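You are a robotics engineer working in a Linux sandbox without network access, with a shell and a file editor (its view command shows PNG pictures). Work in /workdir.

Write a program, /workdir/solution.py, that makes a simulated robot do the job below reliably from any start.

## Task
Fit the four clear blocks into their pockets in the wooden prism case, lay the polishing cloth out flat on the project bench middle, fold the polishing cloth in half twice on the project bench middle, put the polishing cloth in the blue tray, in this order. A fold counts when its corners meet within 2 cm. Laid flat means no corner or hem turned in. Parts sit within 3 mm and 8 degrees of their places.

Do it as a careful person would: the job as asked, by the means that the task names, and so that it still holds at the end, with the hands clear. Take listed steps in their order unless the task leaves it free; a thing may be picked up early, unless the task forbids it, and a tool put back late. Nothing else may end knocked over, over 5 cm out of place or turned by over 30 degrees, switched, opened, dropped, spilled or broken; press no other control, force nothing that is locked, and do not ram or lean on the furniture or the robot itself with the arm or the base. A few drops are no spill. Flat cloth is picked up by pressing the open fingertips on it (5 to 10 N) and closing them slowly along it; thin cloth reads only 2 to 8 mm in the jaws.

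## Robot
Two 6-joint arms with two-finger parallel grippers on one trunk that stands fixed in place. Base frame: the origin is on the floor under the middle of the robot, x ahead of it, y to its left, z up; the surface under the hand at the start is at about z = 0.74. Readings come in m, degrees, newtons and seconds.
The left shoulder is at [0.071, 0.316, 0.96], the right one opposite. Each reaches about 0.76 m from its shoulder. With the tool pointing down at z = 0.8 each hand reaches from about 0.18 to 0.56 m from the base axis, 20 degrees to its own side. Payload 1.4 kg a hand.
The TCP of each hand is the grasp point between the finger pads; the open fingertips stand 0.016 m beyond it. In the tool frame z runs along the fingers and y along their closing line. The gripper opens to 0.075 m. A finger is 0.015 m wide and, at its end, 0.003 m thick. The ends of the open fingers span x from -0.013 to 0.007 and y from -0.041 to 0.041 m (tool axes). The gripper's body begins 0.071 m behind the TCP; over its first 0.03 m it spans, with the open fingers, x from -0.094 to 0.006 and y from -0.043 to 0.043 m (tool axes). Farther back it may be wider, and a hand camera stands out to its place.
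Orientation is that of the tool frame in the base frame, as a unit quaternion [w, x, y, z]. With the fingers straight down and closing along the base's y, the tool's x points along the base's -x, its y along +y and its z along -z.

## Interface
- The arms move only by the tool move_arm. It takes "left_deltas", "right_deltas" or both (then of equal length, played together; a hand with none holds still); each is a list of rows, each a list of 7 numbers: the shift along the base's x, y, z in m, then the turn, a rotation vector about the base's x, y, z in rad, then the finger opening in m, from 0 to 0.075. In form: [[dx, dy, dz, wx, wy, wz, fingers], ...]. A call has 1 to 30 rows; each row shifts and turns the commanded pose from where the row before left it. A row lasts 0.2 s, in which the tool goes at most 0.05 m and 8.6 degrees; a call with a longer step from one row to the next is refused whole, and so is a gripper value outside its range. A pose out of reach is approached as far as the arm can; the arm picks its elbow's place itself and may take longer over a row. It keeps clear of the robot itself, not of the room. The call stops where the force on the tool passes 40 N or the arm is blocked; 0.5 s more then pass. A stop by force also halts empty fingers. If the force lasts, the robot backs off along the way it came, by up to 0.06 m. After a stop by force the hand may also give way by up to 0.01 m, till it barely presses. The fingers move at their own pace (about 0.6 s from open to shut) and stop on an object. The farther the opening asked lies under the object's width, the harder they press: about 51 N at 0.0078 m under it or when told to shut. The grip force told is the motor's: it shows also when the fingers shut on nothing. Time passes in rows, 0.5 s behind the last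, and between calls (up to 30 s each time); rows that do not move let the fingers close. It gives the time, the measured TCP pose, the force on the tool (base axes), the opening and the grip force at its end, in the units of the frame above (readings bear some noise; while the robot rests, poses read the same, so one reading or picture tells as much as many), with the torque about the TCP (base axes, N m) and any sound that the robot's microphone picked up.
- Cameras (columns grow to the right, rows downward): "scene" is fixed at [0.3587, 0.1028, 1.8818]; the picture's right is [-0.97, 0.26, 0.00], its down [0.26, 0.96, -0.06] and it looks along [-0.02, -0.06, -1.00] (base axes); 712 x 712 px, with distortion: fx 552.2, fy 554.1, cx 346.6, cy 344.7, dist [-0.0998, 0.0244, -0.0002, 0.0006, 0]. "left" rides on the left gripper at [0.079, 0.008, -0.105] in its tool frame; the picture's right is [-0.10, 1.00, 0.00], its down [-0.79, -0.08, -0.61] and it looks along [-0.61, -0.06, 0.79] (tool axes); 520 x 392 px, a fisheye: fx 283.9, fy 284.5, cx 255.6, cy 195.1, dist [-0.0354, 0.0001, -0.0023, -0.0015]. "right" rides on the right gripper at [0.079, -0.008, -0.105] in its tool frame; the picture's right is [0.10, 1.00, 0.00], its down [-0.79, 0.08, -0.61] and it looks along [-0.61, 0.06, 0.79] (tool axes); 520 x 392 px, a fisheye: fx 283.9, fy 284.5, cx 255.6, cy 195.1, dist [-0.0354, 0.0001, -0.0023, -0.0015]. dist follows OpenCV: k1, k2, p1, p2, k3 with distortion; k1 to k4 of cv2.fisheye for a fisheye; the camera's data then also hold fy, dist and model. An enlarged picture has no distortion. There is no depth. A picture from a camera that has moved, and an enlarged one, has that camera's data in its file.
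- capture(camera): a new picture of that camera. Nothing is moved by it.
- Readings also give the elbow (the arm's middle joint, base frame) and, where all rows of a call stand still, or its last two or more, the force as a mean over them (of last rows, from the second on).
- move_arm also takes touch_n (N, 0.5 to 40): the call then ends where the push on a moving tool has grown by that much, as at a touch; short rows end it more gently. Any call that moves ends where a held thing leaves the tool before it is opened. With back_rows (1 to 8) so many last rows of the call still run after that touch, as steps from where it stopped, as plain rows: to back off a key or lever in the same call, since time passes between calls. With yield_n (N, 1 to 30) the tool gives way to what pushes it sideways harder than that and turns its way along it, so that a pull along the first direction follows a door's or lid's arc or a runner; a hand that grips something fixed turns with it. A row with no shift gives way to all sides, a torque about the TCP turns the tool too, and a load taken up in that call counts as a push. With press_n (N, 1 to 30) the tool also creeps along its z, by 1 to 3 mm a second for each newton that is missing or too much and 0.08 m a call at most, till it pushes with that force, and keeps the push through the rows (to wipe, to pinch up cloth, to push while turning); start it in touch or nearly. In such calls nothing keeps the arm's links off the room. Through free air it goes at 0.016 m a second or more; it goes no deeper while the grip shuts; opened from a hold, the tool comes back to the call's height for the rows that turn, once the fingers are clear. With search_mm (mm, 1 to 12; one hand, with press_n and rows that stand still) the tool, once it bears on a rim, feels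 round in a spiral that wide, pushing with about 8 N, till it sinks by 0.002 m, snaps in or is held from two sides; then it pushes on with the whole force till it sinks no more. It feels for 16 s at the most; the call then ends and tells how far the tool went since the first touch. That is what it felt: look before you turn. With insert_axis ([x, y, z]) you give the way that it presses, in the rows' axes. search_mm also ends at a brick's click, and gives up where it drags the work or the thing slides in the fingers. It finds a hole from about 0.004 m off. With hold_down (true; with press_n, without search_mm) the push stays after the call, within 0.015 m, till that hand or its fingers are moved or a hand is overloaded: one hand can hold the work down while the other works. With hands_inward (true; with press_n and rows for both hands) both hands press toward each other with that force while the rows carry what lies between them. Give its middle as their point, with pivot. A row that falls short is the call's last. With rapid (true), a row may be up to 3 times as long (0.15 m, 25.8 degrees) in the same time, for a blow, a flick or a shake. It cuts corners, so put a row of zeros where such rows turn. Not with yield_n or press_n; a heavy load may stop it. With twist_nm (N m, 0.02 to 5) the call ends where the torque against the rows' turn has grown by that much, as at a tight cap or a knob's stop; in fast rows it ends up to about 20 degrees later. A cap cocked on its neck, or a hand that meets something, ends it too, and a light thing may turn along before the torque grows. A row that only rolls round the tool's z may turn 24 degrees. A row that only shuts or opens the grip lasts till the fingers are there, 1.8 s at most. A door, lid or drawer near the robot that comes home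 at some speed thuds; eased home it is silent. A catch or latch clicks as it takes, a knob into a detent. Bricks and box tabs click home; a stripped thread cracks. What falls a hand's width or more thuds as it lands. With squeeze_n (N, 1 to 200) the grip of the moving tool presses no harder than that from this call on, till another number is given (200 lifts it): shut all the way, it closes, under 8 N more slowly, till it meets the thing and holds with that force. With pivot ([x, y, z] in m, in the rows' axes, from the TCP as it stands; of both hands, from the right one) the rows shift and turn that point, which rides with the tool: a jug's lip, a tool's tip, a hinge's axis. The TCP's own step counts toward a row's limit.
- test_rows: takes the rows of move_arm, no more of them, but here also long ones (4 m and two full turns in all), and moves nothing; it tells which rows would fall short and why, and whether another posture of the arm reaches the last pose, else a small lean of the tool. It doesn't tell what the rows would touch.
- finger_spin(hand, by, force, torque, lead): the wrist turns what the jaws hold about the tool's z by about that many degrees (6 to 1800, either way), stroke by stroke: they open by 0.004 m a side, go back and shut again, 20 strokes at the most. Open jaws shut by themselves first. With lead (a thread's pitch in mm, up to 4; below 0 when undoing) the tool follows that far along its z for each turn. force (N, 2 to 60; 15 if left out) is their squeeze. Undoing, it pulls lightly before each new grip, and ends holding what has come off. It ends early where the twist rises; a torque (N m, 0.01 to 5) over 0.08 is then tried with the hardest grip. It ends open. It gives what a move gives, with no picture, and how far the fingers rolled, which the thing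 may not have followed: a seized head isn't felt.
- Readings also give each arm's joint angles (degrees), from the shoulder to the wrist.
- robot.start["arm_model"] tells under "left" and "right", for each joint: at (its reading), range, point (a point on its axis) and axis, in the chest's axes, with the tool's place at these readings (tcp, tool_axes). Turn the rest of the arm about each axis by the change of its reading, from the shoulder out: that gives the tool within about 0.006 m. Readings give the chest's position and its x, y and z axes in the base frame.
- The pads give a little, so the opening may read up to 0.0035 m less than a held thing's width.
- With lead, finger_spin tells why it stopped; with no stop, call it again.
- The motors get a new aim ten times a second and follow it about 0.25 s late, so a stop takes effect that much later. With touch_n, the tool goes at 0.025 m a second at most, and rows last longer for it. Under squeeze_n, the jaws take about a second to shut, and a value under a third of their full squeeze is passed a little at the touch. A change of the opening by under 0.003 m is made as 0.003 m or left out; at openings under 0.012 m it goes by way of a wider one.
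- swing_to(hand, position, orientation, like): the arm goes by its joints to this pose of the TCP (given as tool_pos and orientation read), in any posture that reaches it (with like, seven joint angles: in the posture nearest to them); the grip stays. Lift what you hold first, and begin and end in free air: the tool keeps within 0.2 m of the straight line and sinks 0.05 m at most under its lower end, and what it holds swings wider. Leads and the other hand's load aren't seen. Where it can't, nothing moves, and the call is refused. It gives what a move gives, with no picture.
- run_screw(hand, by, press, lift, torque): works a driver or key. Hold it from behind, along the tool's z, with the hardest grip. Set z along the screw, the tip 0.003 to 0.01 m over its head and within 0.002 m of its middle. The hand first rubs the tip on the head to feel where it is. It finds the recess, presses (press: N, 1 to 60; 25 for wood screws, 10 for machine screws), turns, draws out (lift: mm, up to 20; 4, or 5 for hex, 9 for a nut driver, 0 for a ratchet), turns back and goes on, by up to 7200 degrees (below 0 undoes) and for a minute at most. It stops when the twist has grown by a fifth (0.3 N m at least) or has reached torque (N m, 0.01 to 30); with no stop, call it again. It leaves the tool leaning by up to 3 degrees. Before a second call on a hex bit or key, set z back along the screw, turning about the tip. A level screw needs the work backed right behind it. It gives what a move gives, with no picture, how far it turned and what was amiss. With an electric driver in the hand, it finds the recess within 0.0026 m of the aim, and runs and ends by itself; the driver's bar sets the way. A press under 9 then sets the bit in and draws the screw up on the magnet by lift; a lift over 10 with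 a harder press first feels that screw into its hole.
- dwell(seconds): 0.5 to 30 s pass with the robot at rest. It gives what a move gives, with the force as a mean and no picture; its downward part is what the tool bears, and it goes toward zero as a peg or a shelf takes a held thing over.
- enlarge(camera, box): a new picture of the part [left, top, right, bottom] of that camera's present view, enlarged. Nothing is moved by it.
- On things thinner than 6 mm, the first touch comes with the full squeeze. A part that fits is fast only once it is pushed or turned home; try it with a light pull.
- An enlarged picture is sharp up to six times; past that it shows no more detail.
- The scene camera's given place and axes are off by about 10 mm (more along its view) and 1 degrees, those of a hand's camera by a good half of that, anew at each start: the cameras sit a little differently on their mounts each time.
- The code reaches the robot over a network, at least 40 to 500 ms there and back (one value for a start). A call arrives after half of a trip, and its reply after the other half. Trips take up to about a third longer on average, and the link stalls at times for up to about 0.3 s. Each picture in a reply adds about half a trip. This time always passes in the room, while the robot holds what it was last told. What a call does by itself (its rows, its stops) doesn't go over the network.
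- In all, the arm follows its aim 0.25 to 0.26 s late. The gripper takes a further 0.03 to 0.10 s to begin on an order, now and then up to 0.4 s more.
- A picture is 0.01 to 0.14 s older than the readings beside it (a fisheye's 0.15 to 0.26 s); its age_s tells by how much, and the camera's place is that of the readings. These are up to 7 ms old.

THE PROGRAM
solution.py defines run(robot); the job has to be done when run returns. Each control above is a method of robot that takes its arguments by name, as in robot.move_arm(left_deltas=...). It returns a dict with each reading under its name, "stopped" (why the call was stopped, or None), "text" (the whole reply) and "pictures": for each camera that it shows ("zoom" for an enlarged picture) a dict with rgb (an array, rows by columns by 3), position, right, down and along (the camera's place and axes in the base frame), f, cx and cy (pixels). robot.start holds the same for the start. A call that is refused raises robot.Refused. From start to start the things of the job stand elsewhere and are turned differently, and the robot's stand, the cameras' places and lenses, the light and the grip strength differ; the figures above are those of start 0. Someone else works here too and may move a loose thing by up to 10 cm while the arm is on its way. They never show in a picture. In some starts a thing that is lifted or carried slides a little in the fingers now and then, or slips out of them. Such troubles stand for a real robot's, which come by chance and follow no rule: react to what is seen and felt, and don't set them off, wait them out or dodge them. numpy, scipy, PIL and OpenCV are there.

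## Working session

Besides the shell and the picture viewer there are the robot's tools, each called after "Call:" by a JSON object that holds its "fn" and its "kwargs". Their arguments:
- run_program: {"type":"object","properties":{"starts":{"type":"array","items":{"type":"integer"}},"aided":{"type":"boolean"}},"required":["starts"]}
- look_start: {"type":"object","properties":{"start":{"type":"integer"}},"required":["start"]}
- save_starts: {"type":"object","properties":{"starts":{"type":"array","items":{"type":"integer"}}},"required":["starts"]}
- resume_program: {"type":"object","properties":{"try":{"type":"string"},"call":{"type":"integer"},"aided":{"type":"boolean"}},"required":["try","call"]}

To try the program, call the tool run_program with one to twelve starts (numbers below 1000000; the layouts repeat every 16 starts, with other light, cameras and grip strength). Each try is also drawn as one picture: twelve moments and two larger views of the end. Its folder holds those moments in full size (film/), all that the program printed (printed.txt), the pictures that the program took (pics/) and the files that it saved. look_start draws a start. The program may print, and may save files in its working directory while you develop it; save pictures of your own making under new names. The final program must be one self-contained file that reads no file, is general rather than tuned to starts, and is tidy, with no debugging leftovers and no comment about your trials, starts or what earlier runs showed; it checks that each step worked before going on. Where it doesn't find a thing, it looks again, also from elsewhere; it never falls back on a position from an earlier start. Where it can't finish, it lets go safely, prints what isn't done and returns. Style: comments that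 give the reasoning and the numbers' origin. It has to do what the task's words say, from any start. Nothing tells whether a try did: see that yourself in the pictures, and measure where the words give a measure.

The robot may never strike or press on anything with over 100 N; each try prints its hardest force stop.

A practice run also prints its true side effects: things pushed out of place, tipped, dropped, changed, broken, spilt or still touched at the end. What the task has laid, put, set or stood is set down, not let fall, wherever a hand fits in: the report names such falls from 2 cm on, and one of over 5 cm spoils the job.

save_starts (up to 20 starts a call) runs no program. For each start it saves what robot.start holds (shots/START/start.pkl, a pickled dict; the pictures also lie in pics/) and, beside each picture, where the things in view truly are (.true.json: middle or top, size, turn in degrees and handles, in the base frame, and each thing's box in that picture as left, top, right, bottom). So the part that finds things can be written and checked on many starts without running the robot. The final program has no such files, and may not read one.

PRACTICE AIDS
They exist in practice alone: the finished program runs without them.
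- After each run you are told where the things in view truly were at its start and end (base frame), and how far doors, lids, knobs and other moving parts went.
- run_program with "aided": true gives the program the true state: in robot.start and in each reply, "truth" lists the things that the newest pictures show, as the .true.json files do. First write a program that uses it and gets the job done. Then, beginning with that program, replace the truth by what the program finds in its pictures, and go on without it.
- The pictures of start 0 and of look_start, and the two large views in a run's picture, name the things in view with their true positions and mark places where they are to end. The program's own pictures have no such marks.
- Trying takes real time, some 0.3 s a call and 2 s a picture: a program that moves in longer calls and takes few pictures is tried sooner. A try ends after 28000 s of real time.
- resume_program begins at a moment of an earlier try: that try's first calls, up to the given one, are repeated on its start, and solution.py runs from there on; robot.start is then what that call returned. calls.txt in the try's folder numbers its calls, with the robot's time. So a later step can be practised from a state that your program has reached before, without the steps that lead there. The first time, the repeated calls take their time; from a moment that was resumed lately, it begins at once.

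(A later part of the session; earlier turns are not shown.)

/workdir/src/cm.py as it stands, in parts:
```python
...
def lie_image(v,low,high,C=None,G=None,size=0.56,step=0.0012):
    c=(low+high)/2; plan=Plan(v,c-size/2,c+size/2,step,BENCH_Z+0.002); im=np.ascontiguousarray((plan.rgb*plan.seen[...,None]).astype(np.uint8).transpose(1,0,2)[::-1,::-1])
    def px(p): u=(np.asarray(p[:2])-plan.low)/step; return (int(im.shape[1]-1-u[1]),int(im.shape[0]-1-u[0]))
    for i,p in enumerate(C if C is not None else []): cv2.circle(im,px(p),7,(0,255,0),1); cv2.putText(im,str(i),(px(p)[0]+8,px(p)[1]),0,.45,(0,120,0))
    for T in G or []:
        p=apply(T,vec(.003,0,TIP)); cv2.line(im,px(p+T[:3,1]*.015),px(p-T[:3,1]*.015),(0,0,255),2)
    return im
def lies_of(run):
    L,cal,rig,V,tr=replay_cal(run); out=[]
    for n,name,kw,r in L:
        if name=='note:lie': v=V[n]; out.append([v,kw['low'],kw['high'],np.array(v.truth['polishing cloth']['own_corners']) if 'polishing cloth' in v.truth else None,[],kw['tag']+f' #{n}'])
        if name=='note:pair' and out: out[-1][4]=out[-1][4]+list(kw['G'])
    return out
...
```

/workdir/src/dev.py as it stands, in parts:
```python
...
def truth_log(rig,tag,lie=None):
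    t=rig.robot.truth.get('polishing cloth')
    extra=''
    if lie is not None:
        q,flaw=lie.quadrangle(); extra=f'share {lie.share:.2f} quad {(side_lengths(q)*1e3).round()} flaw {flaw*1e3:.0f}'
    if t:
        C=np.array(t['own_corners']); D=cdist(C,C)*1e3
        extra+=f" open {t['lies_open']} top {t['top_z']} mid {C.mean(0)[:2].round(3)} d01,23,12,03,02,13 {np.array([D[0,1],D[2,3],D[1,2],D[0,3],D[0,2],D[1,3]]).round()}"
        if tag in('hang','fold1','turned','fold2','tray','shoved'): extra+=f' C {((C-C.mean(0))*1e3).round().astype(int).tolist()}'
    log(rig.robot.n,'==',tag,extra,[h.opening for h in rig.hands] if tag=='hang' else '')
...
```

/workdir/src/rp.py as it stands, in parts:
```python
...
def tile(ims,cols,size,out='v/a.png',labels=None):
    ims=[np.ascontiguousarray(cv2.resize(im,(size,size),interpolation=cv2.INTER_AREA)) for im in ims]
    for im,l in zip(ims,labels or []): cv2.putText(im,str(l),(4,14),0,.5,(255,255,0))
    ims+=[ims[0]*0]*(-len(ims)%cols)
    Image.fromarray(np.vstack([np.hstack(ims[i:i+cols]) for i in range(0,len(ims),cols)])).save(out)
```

```bash
cd /workdir/src; COLS=10 SIZE=196 python3 cm.py 046 0 2 9 12 1 7; for s in 0 2 9 12 1 7; do echo "--- s$s"; grep -E "==|laid|STOP|missed|Error|strained|iron|hem|centre|lane|Trouble" ../runs/046_start$s/log.txt | sed -E 's/quad.*open/open/; s/top [0-9.]+ mid//; s/d01,23,12,03,02,13//; s/np.float64//g' | cut -c1-130; done
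```

```text
--- s0
lane [0.461 0.063] middle 0.10800000000000076 shift -0.04884304894087471 ['case', 'tray', 'board', 'shirt', 'tub']
17 == r0 share 0.16 open 0.17  [0.44  0.079]  [ 89. 202. 188.  77. 262.  76.] 
  STOP stopped in row 14 (left hand): the held thing left the tool; the commanded pose is now the measured one ['stopped in row 14
 laid -1 0.177 [0.0022, 0.0] [0.03224754552022608, 0.6264803578250459]
30 == r1 share 0.27 open 0.28  [ 0.454 -0.004]  [116. 226. 285.  16. 238. 119.] 
 laid -1 0.223 [0.0023, 0.0028] [0.8123257150308228, 0.03224754552022608]
46 == r2 share 0.47 open 0.46  [0.391 0.064]  [133. 172. 295. 303. 346. 323.] 
 laid 1 0.241 [0.002, 0.0019] [0.16094874986741248, 0.9134326330625387]
61 == r3 share 0.92 open 0.9  [0.478 0.063]  [297. 329. 346. 341. 466. 463.] 
  hem [0.33 0.06] [2. 7.] 0.015
  hem [0.68 0.09] [ 27. -31.] 0.025
 laid -1 0.272 [0.0018, 0.0018] [1.0, 1.0]
76 == r4 share 0.99 open 0.96  [0.456 0.057]  [338. 352. 349. 342. 492. 484.] 
 centre [0.0335 0.0491 0.    ] [0.     0.0241 0.    ]
82 == centred share 0.98 open 0.98  [0.458 0.068]  [340. 350. 344. 341. 490. 482.] 
97 == fold1 share 0.50 open 0.5  [0.501 0.072]  [ 15.   9. 349. 347. 356. 340.] C [[0, -178, 8], [5, -170, -4], [-3, 178, -3], [-4
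103 == turned share 0.50 open 0.49  [ 0.453 -0.04 ]  [ 13.  10. 345. 341. 351. 335.] C [[-173, -26, 8], [-166, -29, -3], [174, 28,
113 == turned share 0.49 open 0.49  [ 0.462 -0.037]  [ 14.  15. 347. 323. 338. 332.] C [[-160, -32, 7], [-170, -29, -3], [172, 31,
128 == fold2 share 0.28 open 0.28  [ 0.5   -0.003]  [36. 24. 28. 40. 53. 35.] C [[-28, 10, -1], [7, 16, -1], [22, -7, 1], [1, -18,
135 == shoved share 0.28 open 0.28  [0.578 0.043]  [36. 25. 27. 40. 52. 35.] C [[-22, -20, -1], [-11, 14, -1], [16, 16, 1], [16, -
145 == tray share 0.27 open 0.26  [ 0.549 -0.21 ]  [ 3. 25. 19. 32. 20. 33.] C [[-9, 7, -2], [-9, 8, 1], [10, 5, 2], [9, -20, -1]]
--- s2
lane [0.435 0.153] middle 0.2580000000000009 shift -0.04717831094003627 ['case', 'tray', 'board', 'shirt', 'tub']
17 == r0 share 0.16 open 0.17  [0.39  0.229]  [ 89. 202. 188.  77. 262.  76.] 
 laid -1 0.304 [0.0018, 0.0022] [0.015270208782004007, 0.6097403252404671]
38 == r1 share 0.37 open 0.38  [0.324 0.188]  [213. 226. 318. 257. 379.  99.] 
 laid 1 0.266 [0.0025, 0.0018] [0.015270208782004007, 0.8535726665955593]
54 == r2 share 0.91 open 0.89  [0.459 0.151]  [341. 236. 314. 300. 418. 418.] 
  hem [0.29 0.12] [-31.  11.] 0.09
  hem [0.64 0.15] [33.  1.] 0.069
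 laid 1 0.279 [0.0018, 0.0018] [0.0, 1.0]
71 == r3 share 0.93 open 0.91  [0.461 0.149]  [343. 247. 324. 300. 423. 430.] 
  hem [0.31 0.11] [29.  7.] 0.066
  hem [0.65 0.16] [36.  3.] 0.091
 laid -1 0.256 [0.0018, 0.0014] [0.0, 1.0]
86 == r4 share 0.94 open 0.92  [0.389 0.145]  [348. 246. 323. 311. 431. 432.] 
  hem [0.22 0.15] [37.  5.] 0.092
  hem [0.57 0.11] [23. -3.] 0.155
 missed
95 == r5 share 0.92 open 0.91  [0.381 0.154]  [334. 248. 319. 304. 421. 427.] 
  hem [0.22 0.15] [28.  2.] 0.072
  hem [0.57 0.12] [34.  6.] 0.086
 laid -1 0.257 [0.0018, 0.0018] [0.0, 1.0]
110 == r6 share 0.93 open 0.92  [0.385 0.142]  [349. 246. 332. 312. 444. 426.] 
  hem [0.22 0.16] [40.  4.] 0.109
  hem [0.56 0.1 ] [21. -1.] 0.153
 laid -1 0.258 [0.0014, 0.0018] [0.0, 1.0]
125 == r7 share 0.86 open 0.84  [0.374 0.136]  [348. 241. 307. 345. 402. 465.] 
  hem [0.22 0.15] [40.  4.] 0.121
  hem [0.56 0.09] [-31.  -1.] 0.079
 missed
    job.put_away(job.fold_twice(job.centre(job.lay_out())))
    raise Trouble("the cloth won't lie flat")
<run_path>.Trouble: the cloth won't lie flat
--- s9
lane [0.435 0.154] middle 0.2640000000000009 shift -0.06222334148480298 ['case', 'tray', 'board', 'shirt', 'tub']
17 == r0 share 0.16 open 0.17  [0.339 0.229]  [ 89. 202. 188.  77. 262.  76.] 
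  STOP pinch stopped in row 12 (left hand): the held thing left the tool; the commanded pose is now the measured one
 laid -1 0.347 [0.0023, 0.0034] [0.06501330425398123, 0.05374310219506734]
41 == r1 share 0.44 open 0.44  [0.332 0.164]  [248. 213. 299. 202. 339.  98.] 
  STOP pinch stopped in row 12 (right hand): the held thing left the tool; the commanded pose is now the measured one
 laid 1 0.26 [0.0025, 0.0019] [0.06501330425398123, 0.8496020962561975]
59 == r2 share 0.89 open 0.88  [0.481 0.141]  [347. 275. 286. 325. 420. 446.] 
  hem [0.29 0.12] [35. 10.] 0.081
  hem [0.64 0.14] [31.  0.] 0.064
 laid 1 0.28 [0.0017, 0.0019] [0.0, 1.0]
75 == r3 share 0.94 open 0.93  [0.497 0.133]  [340. 323. 338. 325. 474. 464.] 
  hem [0.3  0.11] [25.  6.] 0.056
  hem [0.65 0.15] [27. -3.] 0.065
 laid -1 0.275 [0.0019, 0.0017] [0.0, 1.0]
90 == r4 share 0.96 open 0.94  [0.43 0.15]  [350. 330. 333. 342. 486. 471.] 
 iron right 0.8 [ 0.22 -0.01] 22
96 == r5 share 0.99 open 0.97  [0.4   0.125]  [351. 345. 335. 350. 485. 491.] 
 iron right 3.2 [ 0.55 -0.06] 15
102 == r6 share 0.92 open 0.92  [0.435 0.089]  [348. 339. 350. 332. 499. 469.] 
  hem [0.25 0.1 ] [22. -2.] 0.155
  hem [0.6  0.07] [0. 1.] 0.021
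 laid 1 0.275 [0.0017, 0.0019] [1.0, 1.0]
118 == r7 share 0.97 open 0.95  [0.469 0.147]  [346. 338. 349. 344. 497. 477.] 
 iron right 0.1 [ 0.27 -0.02] 19
    job.put_away(job.fold_twice(job.centre(job.lay_out())))
    raise Trouble("the cloth won't lie flat")
<run_path>.Trouble: the cloth won't lie flat
--- s12
lane [0.435 0.152] middle 0.2520000000000009 shift -0.1764097917972473 ['case', 'tray', 'board', 'shirt', 'tub']
17 == r0 share 0.17 open 0.18  [0.395 0.223]  [ 90. 222. 204.  79. 283.  75.] 
 laid -1 0.328 [0.0017, 0.0021] [0.37069749939036317, 0.3212153748939385]
39 == r1 share 0.40 open 0.4  [0.333 0.198]  [177. 234. 302. 206. 390.  68.] 
 laid 1 0.265 [0.0025, 0.0019] [0.2510797211608356, 0.785174836102293]
54 == r2 share 0.94 open 0.92  [0.461 0.158]  [330. 314. 313. 329. 438. 471.] 
  hem [0.3  0.12] [9. 7.] 0.025
  hem [0.65 0.16] [29.  7.] 0.068
 laid -1 0.257 [0.0017, 0.0015] [1.0, 1.0]
68 == r3 share 0.90 open 0.88  [0.387 0.174]  [323. 330. 326. 333. 468. 460.] 
 iron right 2.2 [ 0.21 -0.02] 27
74 == r4 share 0.90 open 0.91  [0.345 0.127]  [336. 341. 342. 339. 478. 483.] 
  hem [0.17 0.12] [19. 21.] 0.075
  hem [0.52 0.12] [ 6. -1.] 0.011
 laid 1 0.268 [0.0017, 0.0019] [1.0, 1.0]
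89 == r5 share 0.99 open 0.97  [0.441 0.159]  [344. 349. 354. 337. 497. 482.] 
 centre [0.0033 0.0989 0.    ] [0.     0.0389 0.    ]
95 == centred share 1.00 open 0.98  [0.446 0.189]  [351. 348. 351. 340. 497. 487.] 
111 == fold1 share 0.51 open 0.5  [0.499 0.184]  [  3.  20. 351. 333. 353. 331.] C [[7, 172, -1], [7, 170, 1], [-6, -181, 2], [-8,
118 == turned share 0.51 open 0.5  [0.428 0.033]  [  3.  21. 345. 327. 347. 325.] C [[167, 23, -1], [165, 23, 1], [-176, -26, 2], 
130 == turned share 0.48 open 0.48  [0.422 0.032]  [  3.  18. 332. 318. 333. 316.] C [[163, 6, -1], [161, 8, 1], [-170, -12, 2], [
146 == fold2 share 0.27 open 0.27  [0.472 0.039]  [38. 20. 21. 36. 50.  7.] C [[26, 14, -6], [-4, -4, 8], [-17, -12, -6], [-6, 1, 
154 == shoved share 0.28 open 0.28  [0.442 0.177]  [36. 19. 21. 36. 49.  6.] C [[-11, 27, -6], [3, -4, 8], [10, -18, -6], [-2, -6,
164 == tray share 0.29 open 0.28  [ 0.45  -0.089]  [47. 19.  7. 39. 50. 12.] C [[-16, 29, -4], [7, -12, 1], [12, -12, -4], [-2, -6
--- s1
lane [0.435 0.137] middle 0.20700000000000085 shift -0.10893700547340035 ['case', 'tray', 'board', 'shirt', 'tub']
17 == r0 share 0.16 open 0.17  [0.34  0.179]  [ 90. 203. 187.  77. 261.  77.] 
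 laid -1 0.334 [0.0026, 0.0017] [0.001921283218154179, 0.5050080600421668]
39 == r1 share 0.55 open 0.54  [0.344 0.147]  [318. 217. 319. 233. 381. 136.] 
 laid 1 0.227 [0.002, 0.002] [0.8670595049359888, 0.2939680963223039]
54 == r2 share 0.91 open 0.89  [0.465 0.132]  [339. 331. 320. 291. 463. 443.] 
 iron left 0.0 [0.28 0.31] 28
60 == r3 share 0.98 open 0.96  [0.429 0.17 ]  [338. 338. 344. 339. 488. 473.] 
 iron left 0.7 [0.24 0.35] 12
66 == r4 share 0.99 open 0.97  [0.388 0.218]  [339. 340. 346. 340. 486. 479.] 
 centre [ 0.0049 -0.0166  0.    ] [ 0. -0.  0.]
82 == fold1 share 0.50 open 0.49  [0.511 0.217]  [347. 341.   6.  19. 351. 337.] C [[6, 177, 9], [1, -170, -1], [-2, -174, -4], [-
90 == turned share 0.50 open 0.5  [0.436 0.056]  [334. 329.   5.  19. 338. 326.] C [[167, 34, 9], [-159, -40, -2], [-163, -38, -4]
102 == turned share 0.49 open 0.5  [0.434 0.058]  [332. 334.  12.  17. 342. 324.] C [[166, 38, 8], [-156, -43, 0], [-167, -41, -4]
114 == turned share 0.49 open 0.49  [0.433 0.064]  [332. 336.  12.  17. 342. 326.] C [[167, 32, 7], [-157, -38, 0], [-168, -37, -3
126 == turned share 0.48 open 0.48  [0.429 0.07 ]  [330. 336.  13.  17. 342. 325.] C [[168, 22, 8], [-158, -29, 0], [-170, -26, -4
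  STOP pinch stopped in row 12 (left hand): the held thing left the tool; the commanded pose is now the measured one
139 == turned share 0.49 open 0.48  [0.426 0.074]  [328. 338.  19.  16. 346. 321.] C [[169, 16, 8], [-156, -22, 1], [-174, -17, -4
156 == fold2 share 0.28 open 0.28  [0.496 0.064]  [57. 12. 51. 15. 19. 53.] C [[14, 5, 12], [-39, -8, -4], [12, -5, -4], [12, 7, -
163 == shoved share 0.28 open 0.27  [0.458 0.13 ]  [56. 12. 51. 12. 17. 53.] C [[-6, 14, 9], [9, -39, -4], [5, 12, -4], [-8, 12, -
173 == tray share 0.27 open 0.27  [ 0.432 -0.168]  [39.  9. 35. 12. 15. 39.] C [[-7, 7, 9], [13, -24, -4], [2, 9, -4], [-8, 9, -3]
--- s7
lane [0.443 0.1  ] middle 0.13500000000000079 shift -0.07595357393826675 ['case', 'tray', 'board', 'shirt', 'tub']
17 == r0 share 0.16 open 0.17  [0.439 0.079]  [ 89. 203. 188.  71. 260.  74.] 
 laid -1 0.338 [0.002, 0.0014] [0.016176528112396716, 0.610722401274309]
39 == r1 share 0.49 open 0.48  [0.382 0.093]  [219. 213. 309. 188. 322. 100.] 
  STOP out of reach ['left hand out of reach, approached as far as the arm can: row 10 (row 10: the arm would meet the other arm; 
 laid 1 0.19 [0.002, 0.0023] [0.859596671164659, 0.3709360798898222]
56 == r2 share 0.83 open 0.81  [0.475 0.089]  [214. 330. 346. 339. 398. 465.] 
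  hem [0.29 0.12] [-0. 20.] 0.041
  hem [0.64 0.14] [ 12. -31.] -0.007
 missed
67 == r3 share 0.83 open 0.81  [0.49  0.079]  [211. 334. 334. 340. 400. 456.] 
  hem [0.31 0.1 ] [-2. 20.] 0.039
  hem [0.66 0.13] [ 26. -31.] 0.023
  STOP pinch stopped in row 14 (right hand): the arm was blocked; the commanded pose is now the measured one
 missed
79 == r4 share 0.81 open 0.8  [0.494 0.068]  [217. 340. 305. 340. 395. 446.] 
  hem [0.32 0.09] [-2. 16.] 0.029
  hem [0.67 0.12] [ 24. -31.] 0.018
 missed
88 == r5 share 0.84 open 0.82  [0.499 0.063]  [217. 339. 320. 338. 397. 454.] 
  hem [0.32 0.09] [-0. 16.] 0.032
  hem [0.67 0.11] [ 25. -31.] 0.02
 missed
97 == r6 share 0.84 open 0.83  [0.498 0.062]  [222. 339. 320. 339. 399. 457.] 
  hem [0.32 0.09] [ 0. 16.] 0.033
  hem [0.67 0.11] [ 20. -31.] 0.011
  STOP undo stopped in row 3 (left hand): the force on the tool passed its limit at 40 N (the readings are from after the stop); t
 missed
108 == r7 share 0.85 open 0.83  [0.502 0.059]  [217. 339. 326. 338. 400. 454.] 
  hem [0.32 0.09] [ 0. 16.] 0.033
  hem [0.67 0.1 ] [ 29. -31.] 0.028
 missed
    job.put_away(job.fold_twice(job.centre(job.lay_out())))
    raise Trouble("the cloth won't lie flat")
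<run_path>.Trouble: the cloth won't lie flat
```

View /workdir/v/a.png

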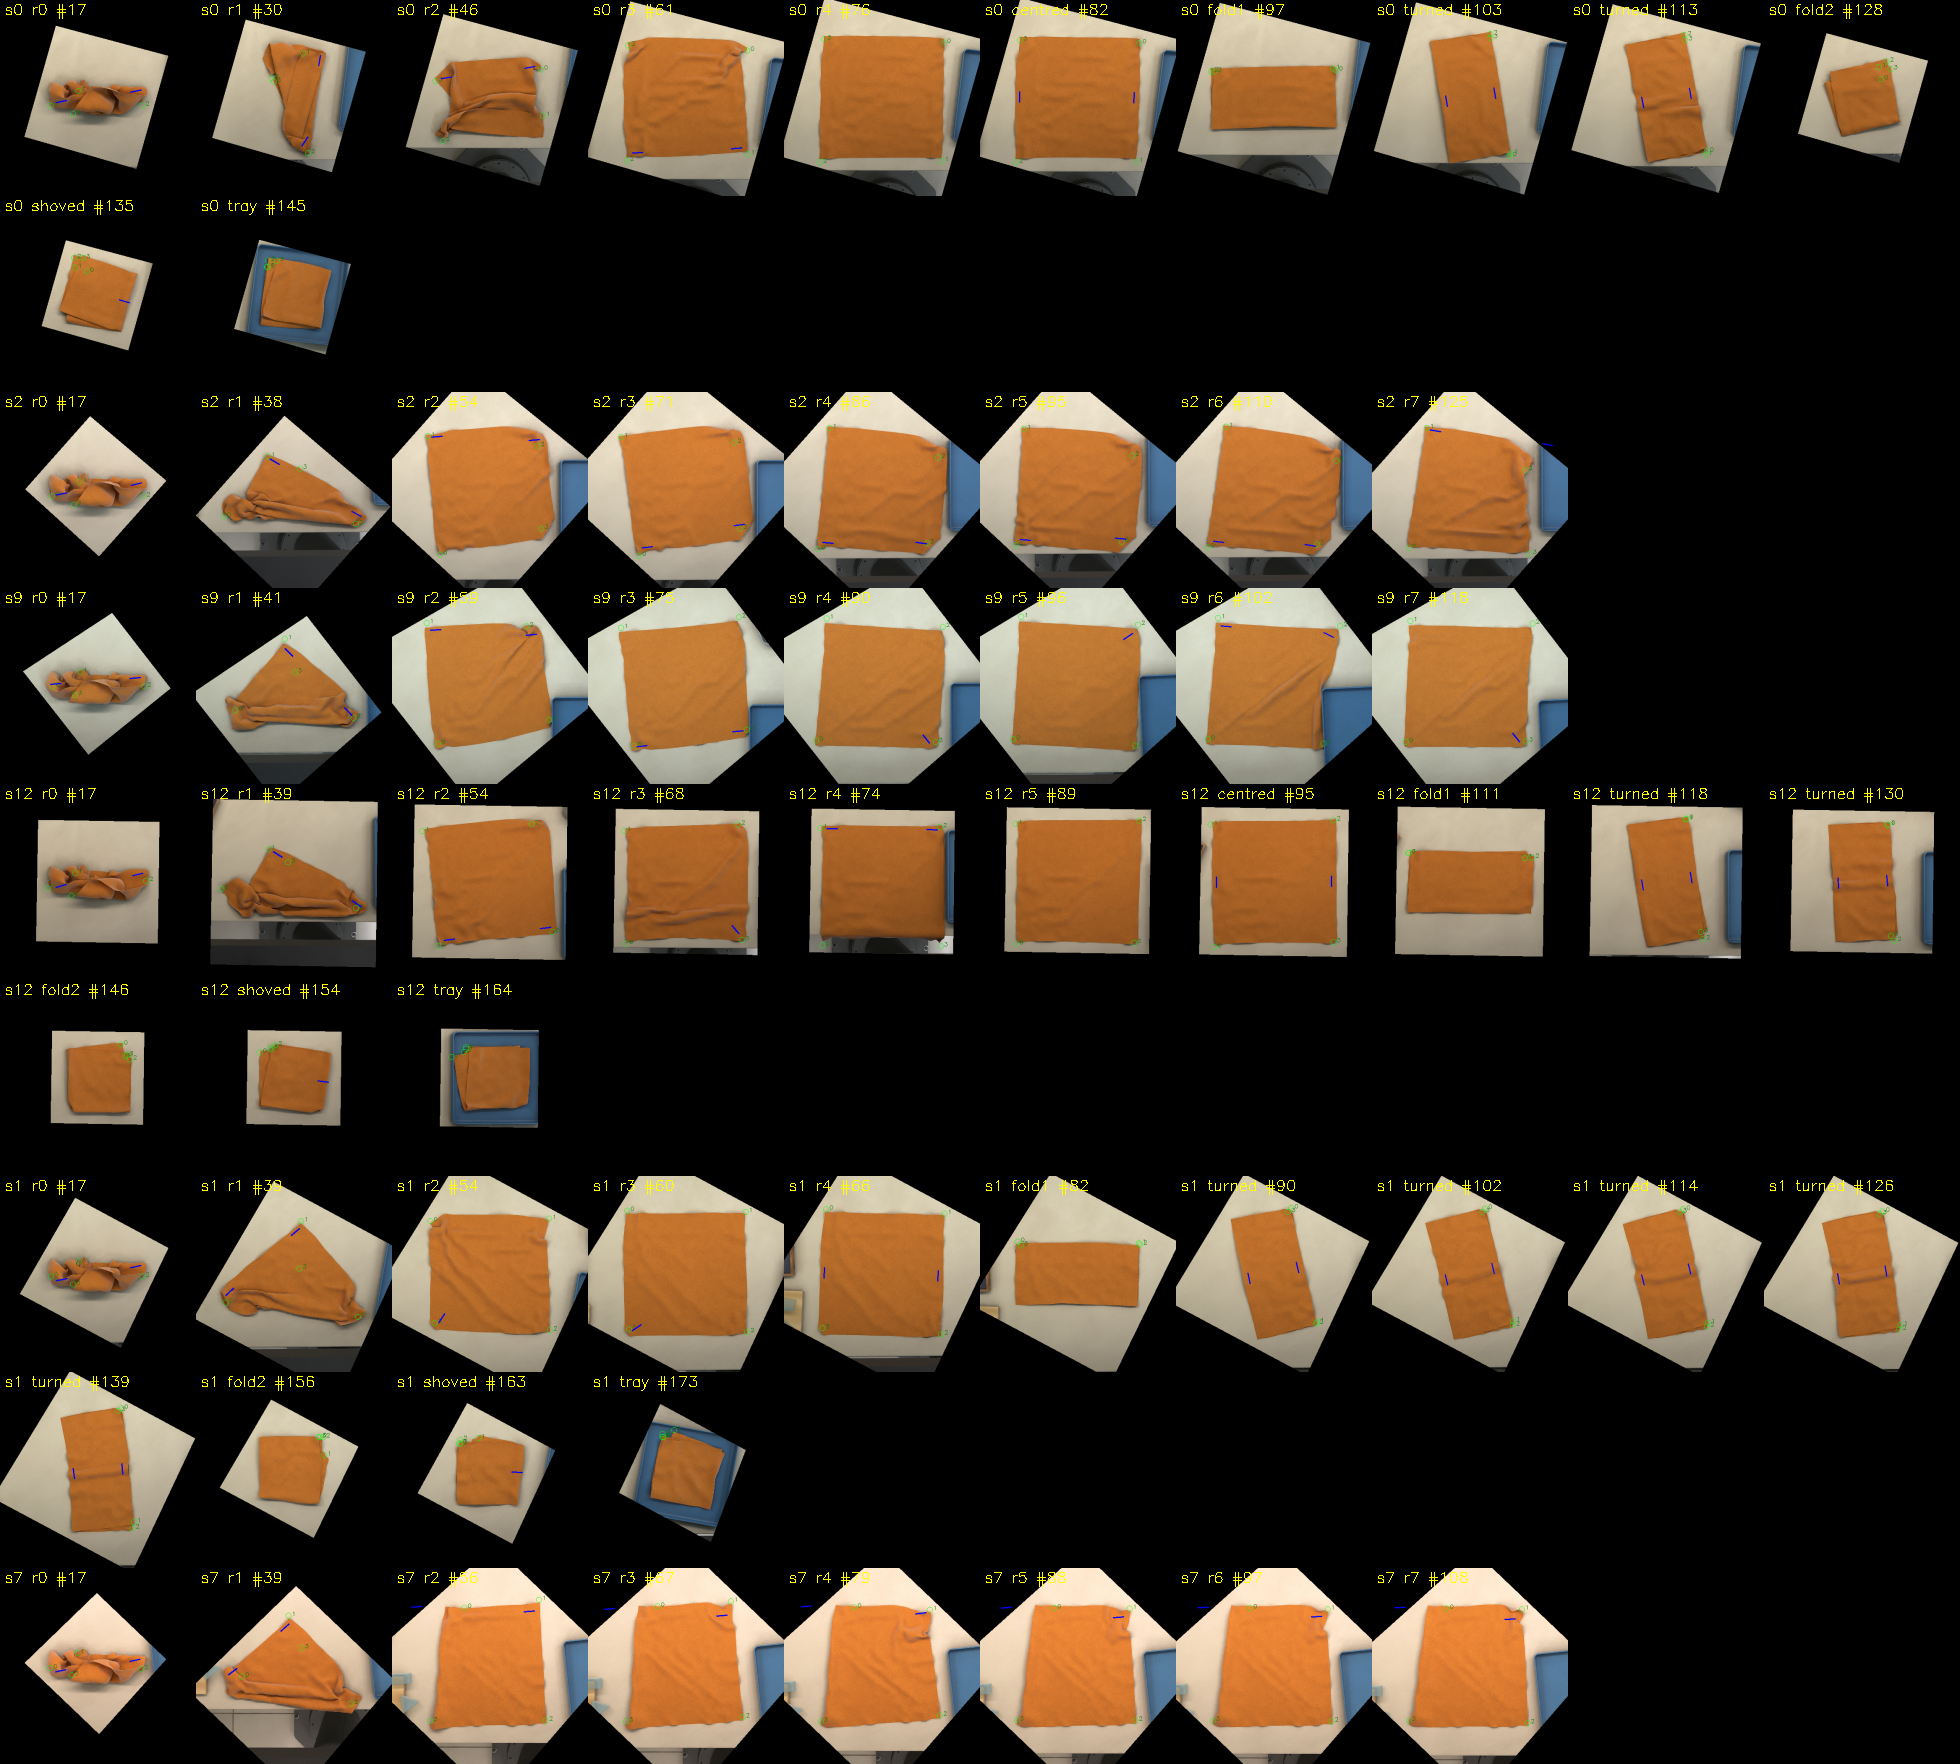

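```bash
cd /workdir
for s in 0 12 1; do echo "--- s$s"; awk '/== centred|== r4 share 0.99 open 0.97/{f=1} f' runs/046_start$s/log.txt | grep -E " fold | up | hang | down |shut|fold2|fold1" | sed -E 's/np.float64//g; s/Lay\(middle=array//; s/heading.*run=0.24\)//; s/share.*C /C /' | cut -c1-170; done
```

```text
--- s0
 fold 0.0 ([0.42  , 0.0702, 0.74  ]),  [(90, 10), (90, 0)]
   86 right shut [-2.   2.1  0.4 -0.1  0.1 -0.1] F [-0.14  0.23 11.89] 0.0018 51.1 [90. 10.]
   86 left shut [-3.3  1.  -2.6  0.3  0.6  0.6] F [ 0.27  0.13 12.05] 0.0019 44.9 [90.  0.]
   up [0.0018, 0.0019]
    88 up [0.0018, 0.0019] [[147, -177, 12], [-168, -173, 2], [-169, 176, 1], [147, 170, 1]] [315. 316. 349. 347. 474. 466.]
    90 hang [0.0018, 0.0019] [[8, -177, 21], [-8, -164, 12], [0, 176, 18], [-4, 170, 25]] [ 22.  10. 340. 347. 353. 334.]
    92 down [0.0018, 0.0019] [[147, -176, 13], [152, -169, 1], [144, 180, 2], [143, 171, 4]] [ 15.   9. 349. 347. 356. 340.]
97 == fold1 C [[0, -178, 8], [5, -170, -4], [-3, 178, -3], [-4, 169, -1]] 
 fold 3.6 ([0.41  , 0.0502, 0.74  ]),  [(279, -20), (279, 40)]
   107 right shut [-2.2  2.5  1.4 -0.4 -0.  -0.3] F [-0.3  -0.51 21.23] 0.0067 6.1 [-81. -20.]
   107 left shut [-3.8  2.7 -3.1  1.   0.6  0.7] F [-1.31  1.27 22.42] 0.0085 49.0 [-81.  39.]
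   up [0.0025, 0.0054]
    109 up [0.0025, 0.0054] [[-147, -90, 12], [-154, -86, 1], [149, -90, 3], [134, -89, 4]] [ 14.  15. 303. 281. 296. 288.]
 fold 3.7 ([0.41  , 0.0502, 0.74  ]),  [(281, -20), (281, 40)]
   117 right shut [-0.2  1.   1.2 -0.6  0.1 -0.9] F [-0.1  -0.66 21.23] 0.0027 51.0 [-79. -20.]
   117 left shut [-3.5  4.7 -3.2  0.9  0.8  0.5] F [-1.07  0.87 21.65] 0.0039 13.8 [-79.  39.]
   up [0.0027, 0.0035]
    119 up [0.0027, 0.0035] [[-152, -83, 12], [-157, -83, 1], [152, -83, 4], [133, -83, 3]] [ 12.  19. 309. 285. 304. 290.]
    121 hang [0.0027, 0.0033] [[-33, -61, 18], [-19, -60, 11], [17, -77, 11], [7, -91, 35]] [16. 30. 39. 53. 53. 47.]
    123 down [0.0027, 0.0033] [[114, -54, 1], [149, -54, 1], [159, -80, 2], [136, -87, 1]] [36. 25. 27. 39. 52. 35.]
128 == fold2 C [[-28, 10, -1], [7, 16, -1], [22, -7, 1], [1, -18, -1]] 
   138 right shut [ 0.3  3.   0.9  0.3 -0.3 -0.5] F [ 0.06 -0.04 10.76] 0.0044 5.7 [-15.   0.]
   up [0.0023]
--- s12
 fold 4.9 ([0.42  , 0.1846, 0.74  ]),  [(90, 30), (90, 0)]
   99 right shut [-2.1 -3.2  0.5 -1.   0.3 -0.6] F [-0.36 -0.34 11.76] 0.0017 53.8 [90. 28.]
   99 left shut [-2.8  0.4 -2.2  0.4  0.5  0.7] F [-0.43  0.13 11.97] 0.0017 54.1 [90.  0.]
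   up [0.0017, 0.0017]
    101 up [0.0017, 0.0017] [[-166, 175, 4], [151, 172, 2], [134, -181, 2], [-158, -169, 11]] [317. 292. 353. 344. 465. 460.]
    103 hang [0.0017, 0.0017] [[-28, 175, 16], [-7, 174, 22], [-20, -172, 24], [-31, -161, 21]] [ 22.  16. 346. 336. 347. 336.]
    105 down [0.0017, 0.0017] [[152, 171, 1], [152, 169, 3], [139, -184, 3], [136, -162, 1]] [  3.  22. 353. 333. 355. 331.]
111 == fold1 C [[7, 172, -1], [7, 170, 1], [-6, -181, 2], [-8, -161, -1]] 
 fold 12.9 ([0.41  , 0.1146, 0.74  ]),  [(99, 30), (279, 25)]
   123 right shut [-6.4 -6.  -0.9 -1.7  0.4 -1.3] F [ 0.07 -0.32 20.71] 0.0017 51.5 [99. 30.]
   123 left shut [-6.   3.2 -1.6  1.1  1.5  0.5] F [-0.66  0.4  21.82] 0.003 15.8 [-81.  28.]
   up [0.0017, 0.0029]
    125 up [0.0017, 0.0029] [[144, -89, 1], [142, -89, 3], [-157, -73, 4], [-139, -66, 0]] [  3.  19. 299. 285. 301. 283.]
 fold 12.4 ([0.39  , 0.1146, 0.74  ]),  [(93, 30), (93, -20)]
   134 right shut [-2.9 -3.9 -0.9 -1.7 -0.1 -1.2] F [ 0.5  -0.51 19.86] 0.0032 13.4 [93. 30.]
   134 left shut [-1.8  1.9  0.9  0.8  0.9  0.4] F [ 0.2   0.71 21.14] 0.0023 51.4 [ 93. -24.]
   up [0.003, 0.0023]
    136 up [0.003, 0.0023] [[130, -89, 1], [130, -87, 3], [-146, -75, 5], [-137, -63, 0]] [  3.  16. 276. 268. 276. 268.]
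    138 hang [0.003, 0.0023] [[-2, -55, 4], [7, -75, 34], [-18, -82, 36], [-7, -70, 33]] [37. 17. 26. 33. 45. 15.]
    140 down [0.003, 0.0023] [[168, -62, 1], [138, -79, 15], [126, -88, 1], [136, -75, 11]] [37. 20. 21. 36. 50.  6.]
146 == fold2 C [[26, 14, -6], [-4, -4, 8], [-17, -12, -6], [-6, 1, 4]] 
   157 right shut [-3.7 -1.   0.6 -0.9  0.3 -0.6] F [-0.39 -0.74 10.42] 0.0017 54.2 [-7.  0.]
   up [0.0017]
--- s1
```

```bash
cd /workdir/src; cat > z19.py <<'E'
from cm import *
ims=[];labels=[]
for s in (0,12,1):
    L=lies_of(f'/workdir/runs/046_start{s}')
    for o in L:
        if o[5].split()[0] in('fold2','tray'): ims.append(lie_image(*o[:4],size=0.28,step=0.0006)); labels.append(f's{s} {o[5]}')
    o=[o for o in L if o[5].startswith('turned')]; ims.insert(-2,lie_image(*o[-1][:5],size=0.42,step=0.0008)); labels.insert(-2,f's{s} last turned')
tile(ims,6,325,'/workdir/v/a.png',labels)
E
python3 z19.py
```

```text
(no output)
```

View /workdir/v/a.png

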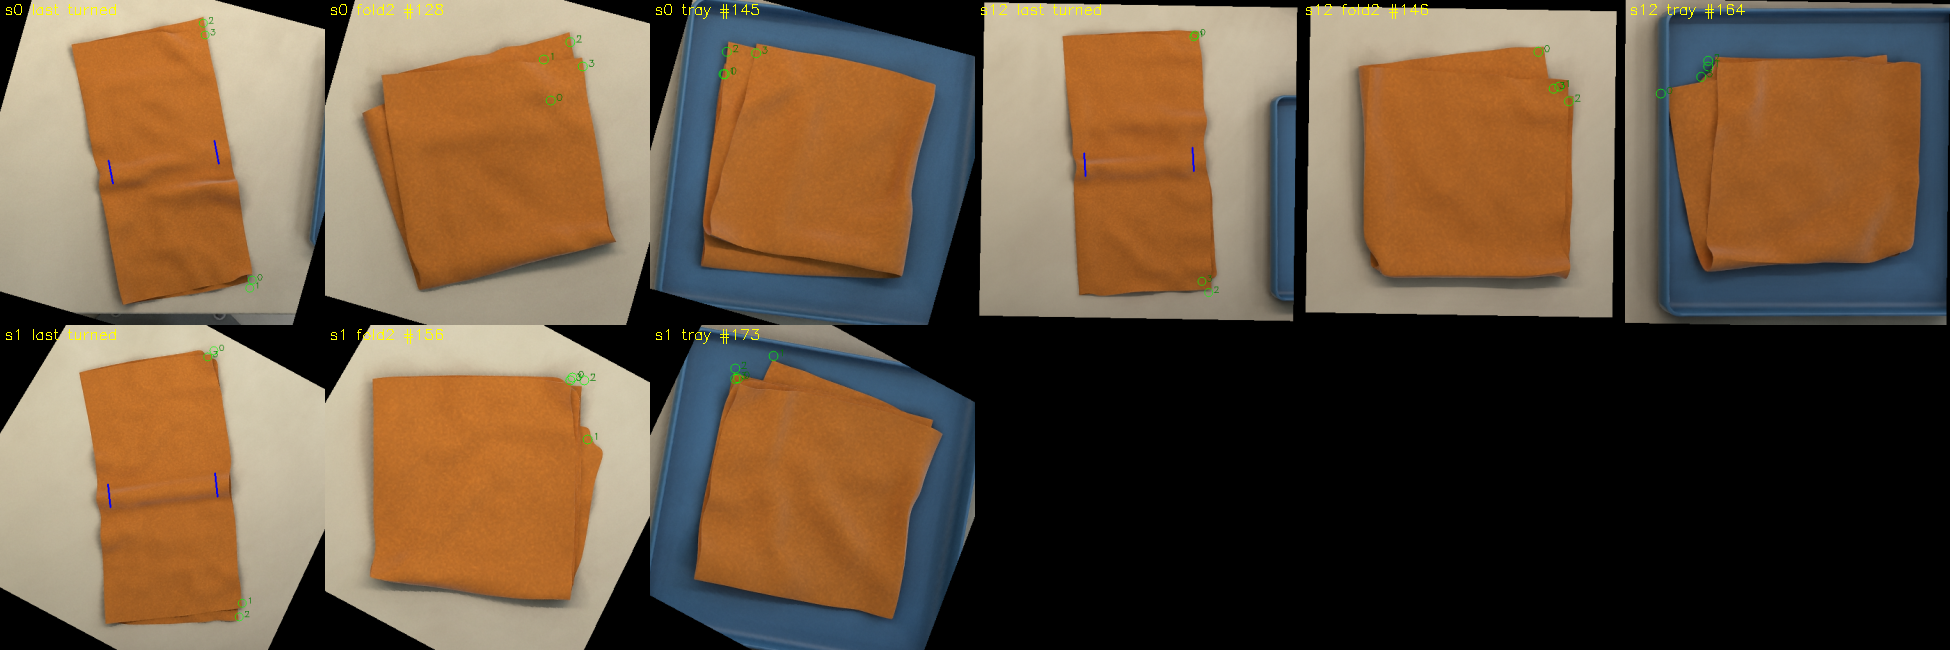

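```bash
cd /workdir; ls runs | tr '\n' ' ' | cut -c1-100; grep -l "Z" src/e1[5-9]b.py src/e2[0-3]b.py; for r in 028 029; do echo "== $r"; cut -c1-200 runs/${r}_start0/log.txt | head -40; done; cat src/e21b.py | head -70
```

```text
002_start0 003_start1 003_start14 003_start3 004_start2 005_start1 005_start10 005_start5 006_start0
src/e15b.py
src/e16b.py
src/e17b.py
src/e18b.py
src/e19b.py
src/e20b.py
src/e21b.py
src/e22b.py
src/e23b.py
== 028
4 fold1 open 0.5 share 0.52 top 0.756 corners [ 0.647  0.081  0.741  0.642  0.085  0.741  0.324 -0.062  0.741  0.329 -0.072  0.743] sides [0.3529 0.0064 0.3503 0.0114] diag [0.3532 0.3502]
strain 1.117981193849332 [array([0.2877, 0.0895, 0.74  ]), array([ 0.3469, -0.0343,  0.74  ])]
   7 left shut [ 5.  -3.5 -0.8 -0.7 -1.2  0.3] F [ 0.73 -0.24  9.6 ] 0.007 6.5 [ 30. -13.]
   7 right shut [-1.8  3.2  1.5  0.5 -0.3  0.2] F [-1.06 -0.95 13.1 ] 0.003 14.7 [65. 39.]
   up [0.0017, 0.0029]
    9 up op [0.0017, 0.0029] tip [ 0.3466 -0.0272  0.7516] C [ 0.636  0.067  0.741  0.633  0.074  0.741  0.329 -0.05   0.77   0.332 -0.048  0.775] 0-1 [ 3. -7.  0.] 3-2 [3. 2. 5.]
    12 top op [0.0017, 0.0029] tip [0.4553 0.0264 0.843 ] C [0.63  0.062 0.741 0.628 0.069 0.741 0.437 0.001 0.856 0.439 0.002 0.861] 0-1 [ 2. -7.  0.] 3-2 [2. 1. 5.]
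    15 end op [0.0017, 0.0029] tip [0.5684 0.0789 0.7751] C [0.63  0.062 0.741 0.628 0.069 0.741 0.549 0.053 0.786 0.551 0.055 0.791] 0-1 [ 2. -7.  0.] 3-2 [2. 2. 5.]
    18 open op [0.0397, 0.0399] tip [0.5685 0.0789 0.7752] C [0.63  0.062 0.741 0.628 0.069 0.741 0.543 0.043 0.755 0.55  0.042 0.751] 0-1 [ 2. -7.  0.] 3-2 [ 7. -1. -4.]
    21 risen op [0.0397, 0.0399] tip [0.5873 0.0846 0.831 ] C [0.63  0.062 0.741 0.628 0.069 0.741 0.543 0.043 0.755 0.55  0.042 0.751] 0-1 [ 2. -7.  0.] 3-2 [ 7. -1. -4.]
26 fold2 open 0.24 share 0.24 top 0.761 corners [0.63  0.062 0.741 0.628 0.069 0.741 0.543 0.043 0.755 0.55  0.042 0.751] sides [0.0831 0.0073 0.09   0.0081] diag [0.0901 0.0831]
end 26 155.64629745483398
== 029
4 fold1 open 0.5 share 0.52 top 0.756 corners [ 0.647  0.081  0.741  0.642  0.085  0.741  0.324 -0.062  0.741  0.329 -0.072  0.743] sides [0.3529 0.0064 0.3503 0.0114] diag [0.3532 0.3502]
strain 1.117981193849332 [array([0.2877, 0.0895, 0.74  ]), array([ 0.3469, -0.0343,  0.74  ])]
   7 left shut [ 5.  -3.8 -0.8 -1.1 -1.2  0.5] F [-0.24 -0.58  9.06] 0.0078 5.3 [ 30. -13.]
   7 right shut [-2.1  2.7  1.5  0.7 -0.2 -0.1] F [-0.78 -0.54 12.26] 0.003 12.5 [65. 39.]
   up [0.0018, 0.003]
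    9 up op [0.0018, 0.003] tip [ 0.3462 -0.0274  0.7524] C [ 0.636  0.066  0.741  0.633  0.073  0.741  0.327 -0.055  0.761  0.332 -0.045  0.777] 0-1 [ 3. -7.  0.] 3-2 [ 5. 10. 16.]
    11 hang op [0.0018, 0.003] tip [0.2619 0.041  1.0968] C [0.285 0.115 0.791 0.278 0.136 0.789 0.233 0.017 1.096 0.238 0.021 1.114] 0-1 [  7. -21.   2.] 3-2 [ 5.  4. 18.]
    14 half op [0.0018, 0.003] tip [0.5387 0.04   0.8625] C [0.331 0.095 0.741 0.325 0.114 0.741 0.508 0.018 0.862 0.514 0.022 0.879] 0-1 [  6. -19.   0.] 3-2 [ 6.  4. 17.]
    16 end op [0.0018, 0.003] tip [0.3502 0.1487 0.7541] C [0.357 0.08  0.741 0.342 0.094 0.741 0.322 0.125 0.759 0.33  0.132 0.775] 0-1 [ 15. -14.   0.] 3-2 [ 8.  7. 16.]
22 fold2 open 0.24 share 0.24 top 0.776 corners [0.357 0.08  0.741 0.342 0.094 0.741 0.319 0.127 0.751 0.319 0.12  0.757] sides [0.0574 0.0205 0.0414 0.0092] diag [0.0613 0.0382]
end 22 236.29934096336365
def tr(rig,tag,hand=None):
    rig.look(hand or rig.right); C=np.array(rig.robot.truth['polishing cloth']['own_corners']); l=rig.robot.last
    log('   ',rig.robot.n,tag,'op',[h.opening for h in rig.hands],'tip',fingertip(rig.right.at),'C',C.ravel(),'0-1',((C[0]-C[1])*1e3).round(),'3-2',((C[3]-C[2])*1e3).round()); return C
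def zlay(place,ch,lie):
    rig=place.rig; L,R=rig.hands; c,ang,w,h=rect_of(lie); ang=wrap(ang,math.pi); u=along(ang); v=along(ang+math.pi/2); P={}
    for hand in (L,R):
        d=(-u+v*hand.sign)[:2]; P[hand]=vec(*lie.rim[np.argmax(lie.rim@d)],BENCH_Z)
    corner=P[R]; P[R]=P[R]+u*RU+v*RV; P[L]=P[L]+u*LU-v*LV; F={R:RF*DEG,L:LF*DEG}
    ch.facing_play=5*DEG
    st,G=ch.poses_for({hand:(P[hand],ang+F[hand]) for hand in (L,R)}); log('strain',st,[P[hand] for hand in (L,R)]); rig.robot.note('pair',G=list(G.values()))
    ch.hover(G,JAW); ok=ch.pinch(G,8); tr(rig,'up'); ch.facing_play=15*DEG
    if not ok: return
    rel={hand:turn(-EZ*ang)@(P[hand]-corner) for hand in (L,R)}; rel[R][1]+=SLACK
    def S(p,x,z,a): return {hand:(p+turn(EZ*a)@(rel[hand]+EX*x)+EZ*z,a+F[hand]) for hand in (L,R)}
    to=vec(0.30,0.0,BENCH_Z); a=0.0
    ch.lead(S(corner,0.04,0.12,ang),S(to,0.05,0.28,a),S(to,-0.06,0.355,a),speed=0.15); tr(rig,'hang')
    def peek(tag):
        low,high=to[:2]+vec(-0.12,-0.12),to[:2]+vec(0.3,0.3); zoom=rig.look(None,ball(to+vec(0.09,0.09,0),0.21)); rig.robot.note('lie',tag=tag,low=low,high=high); return tr(rig,tag)
    ch.lead(S(to,-0.01,0.315,a),S(to,0.22,0.125,a),speed=0.12); C=peek('half')
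    end=(C[0]+C[1])/2; end[2]=BENCH_Z
    ch.lead(S(end,0.13,0.125,a),S(end,0.06,0.08,a),S(end,0.015,0.03,a),S(end,0,0.012,a),speed=0.1); tr(rig,'end')
    ch.let_go(L,R)
def run(robot):
    robot,rig,place,s=quick(robot); L,R=rig.hands; room=place.room; ch=ClothHands(place)
    try:
        place.enter(TRAY,level_pose(0.4591,-0.2401,0,-6.6*DEG))
        lie,C=cloth_look(place,'fold1'); zlay(place,ch,lie)
        lie,C=cloth_look(place,'fold2')
    except Exception:
        import traceback; log(traceback.format_exc())
    log('end',robot.n,_tm.time()-robot.t0)
```

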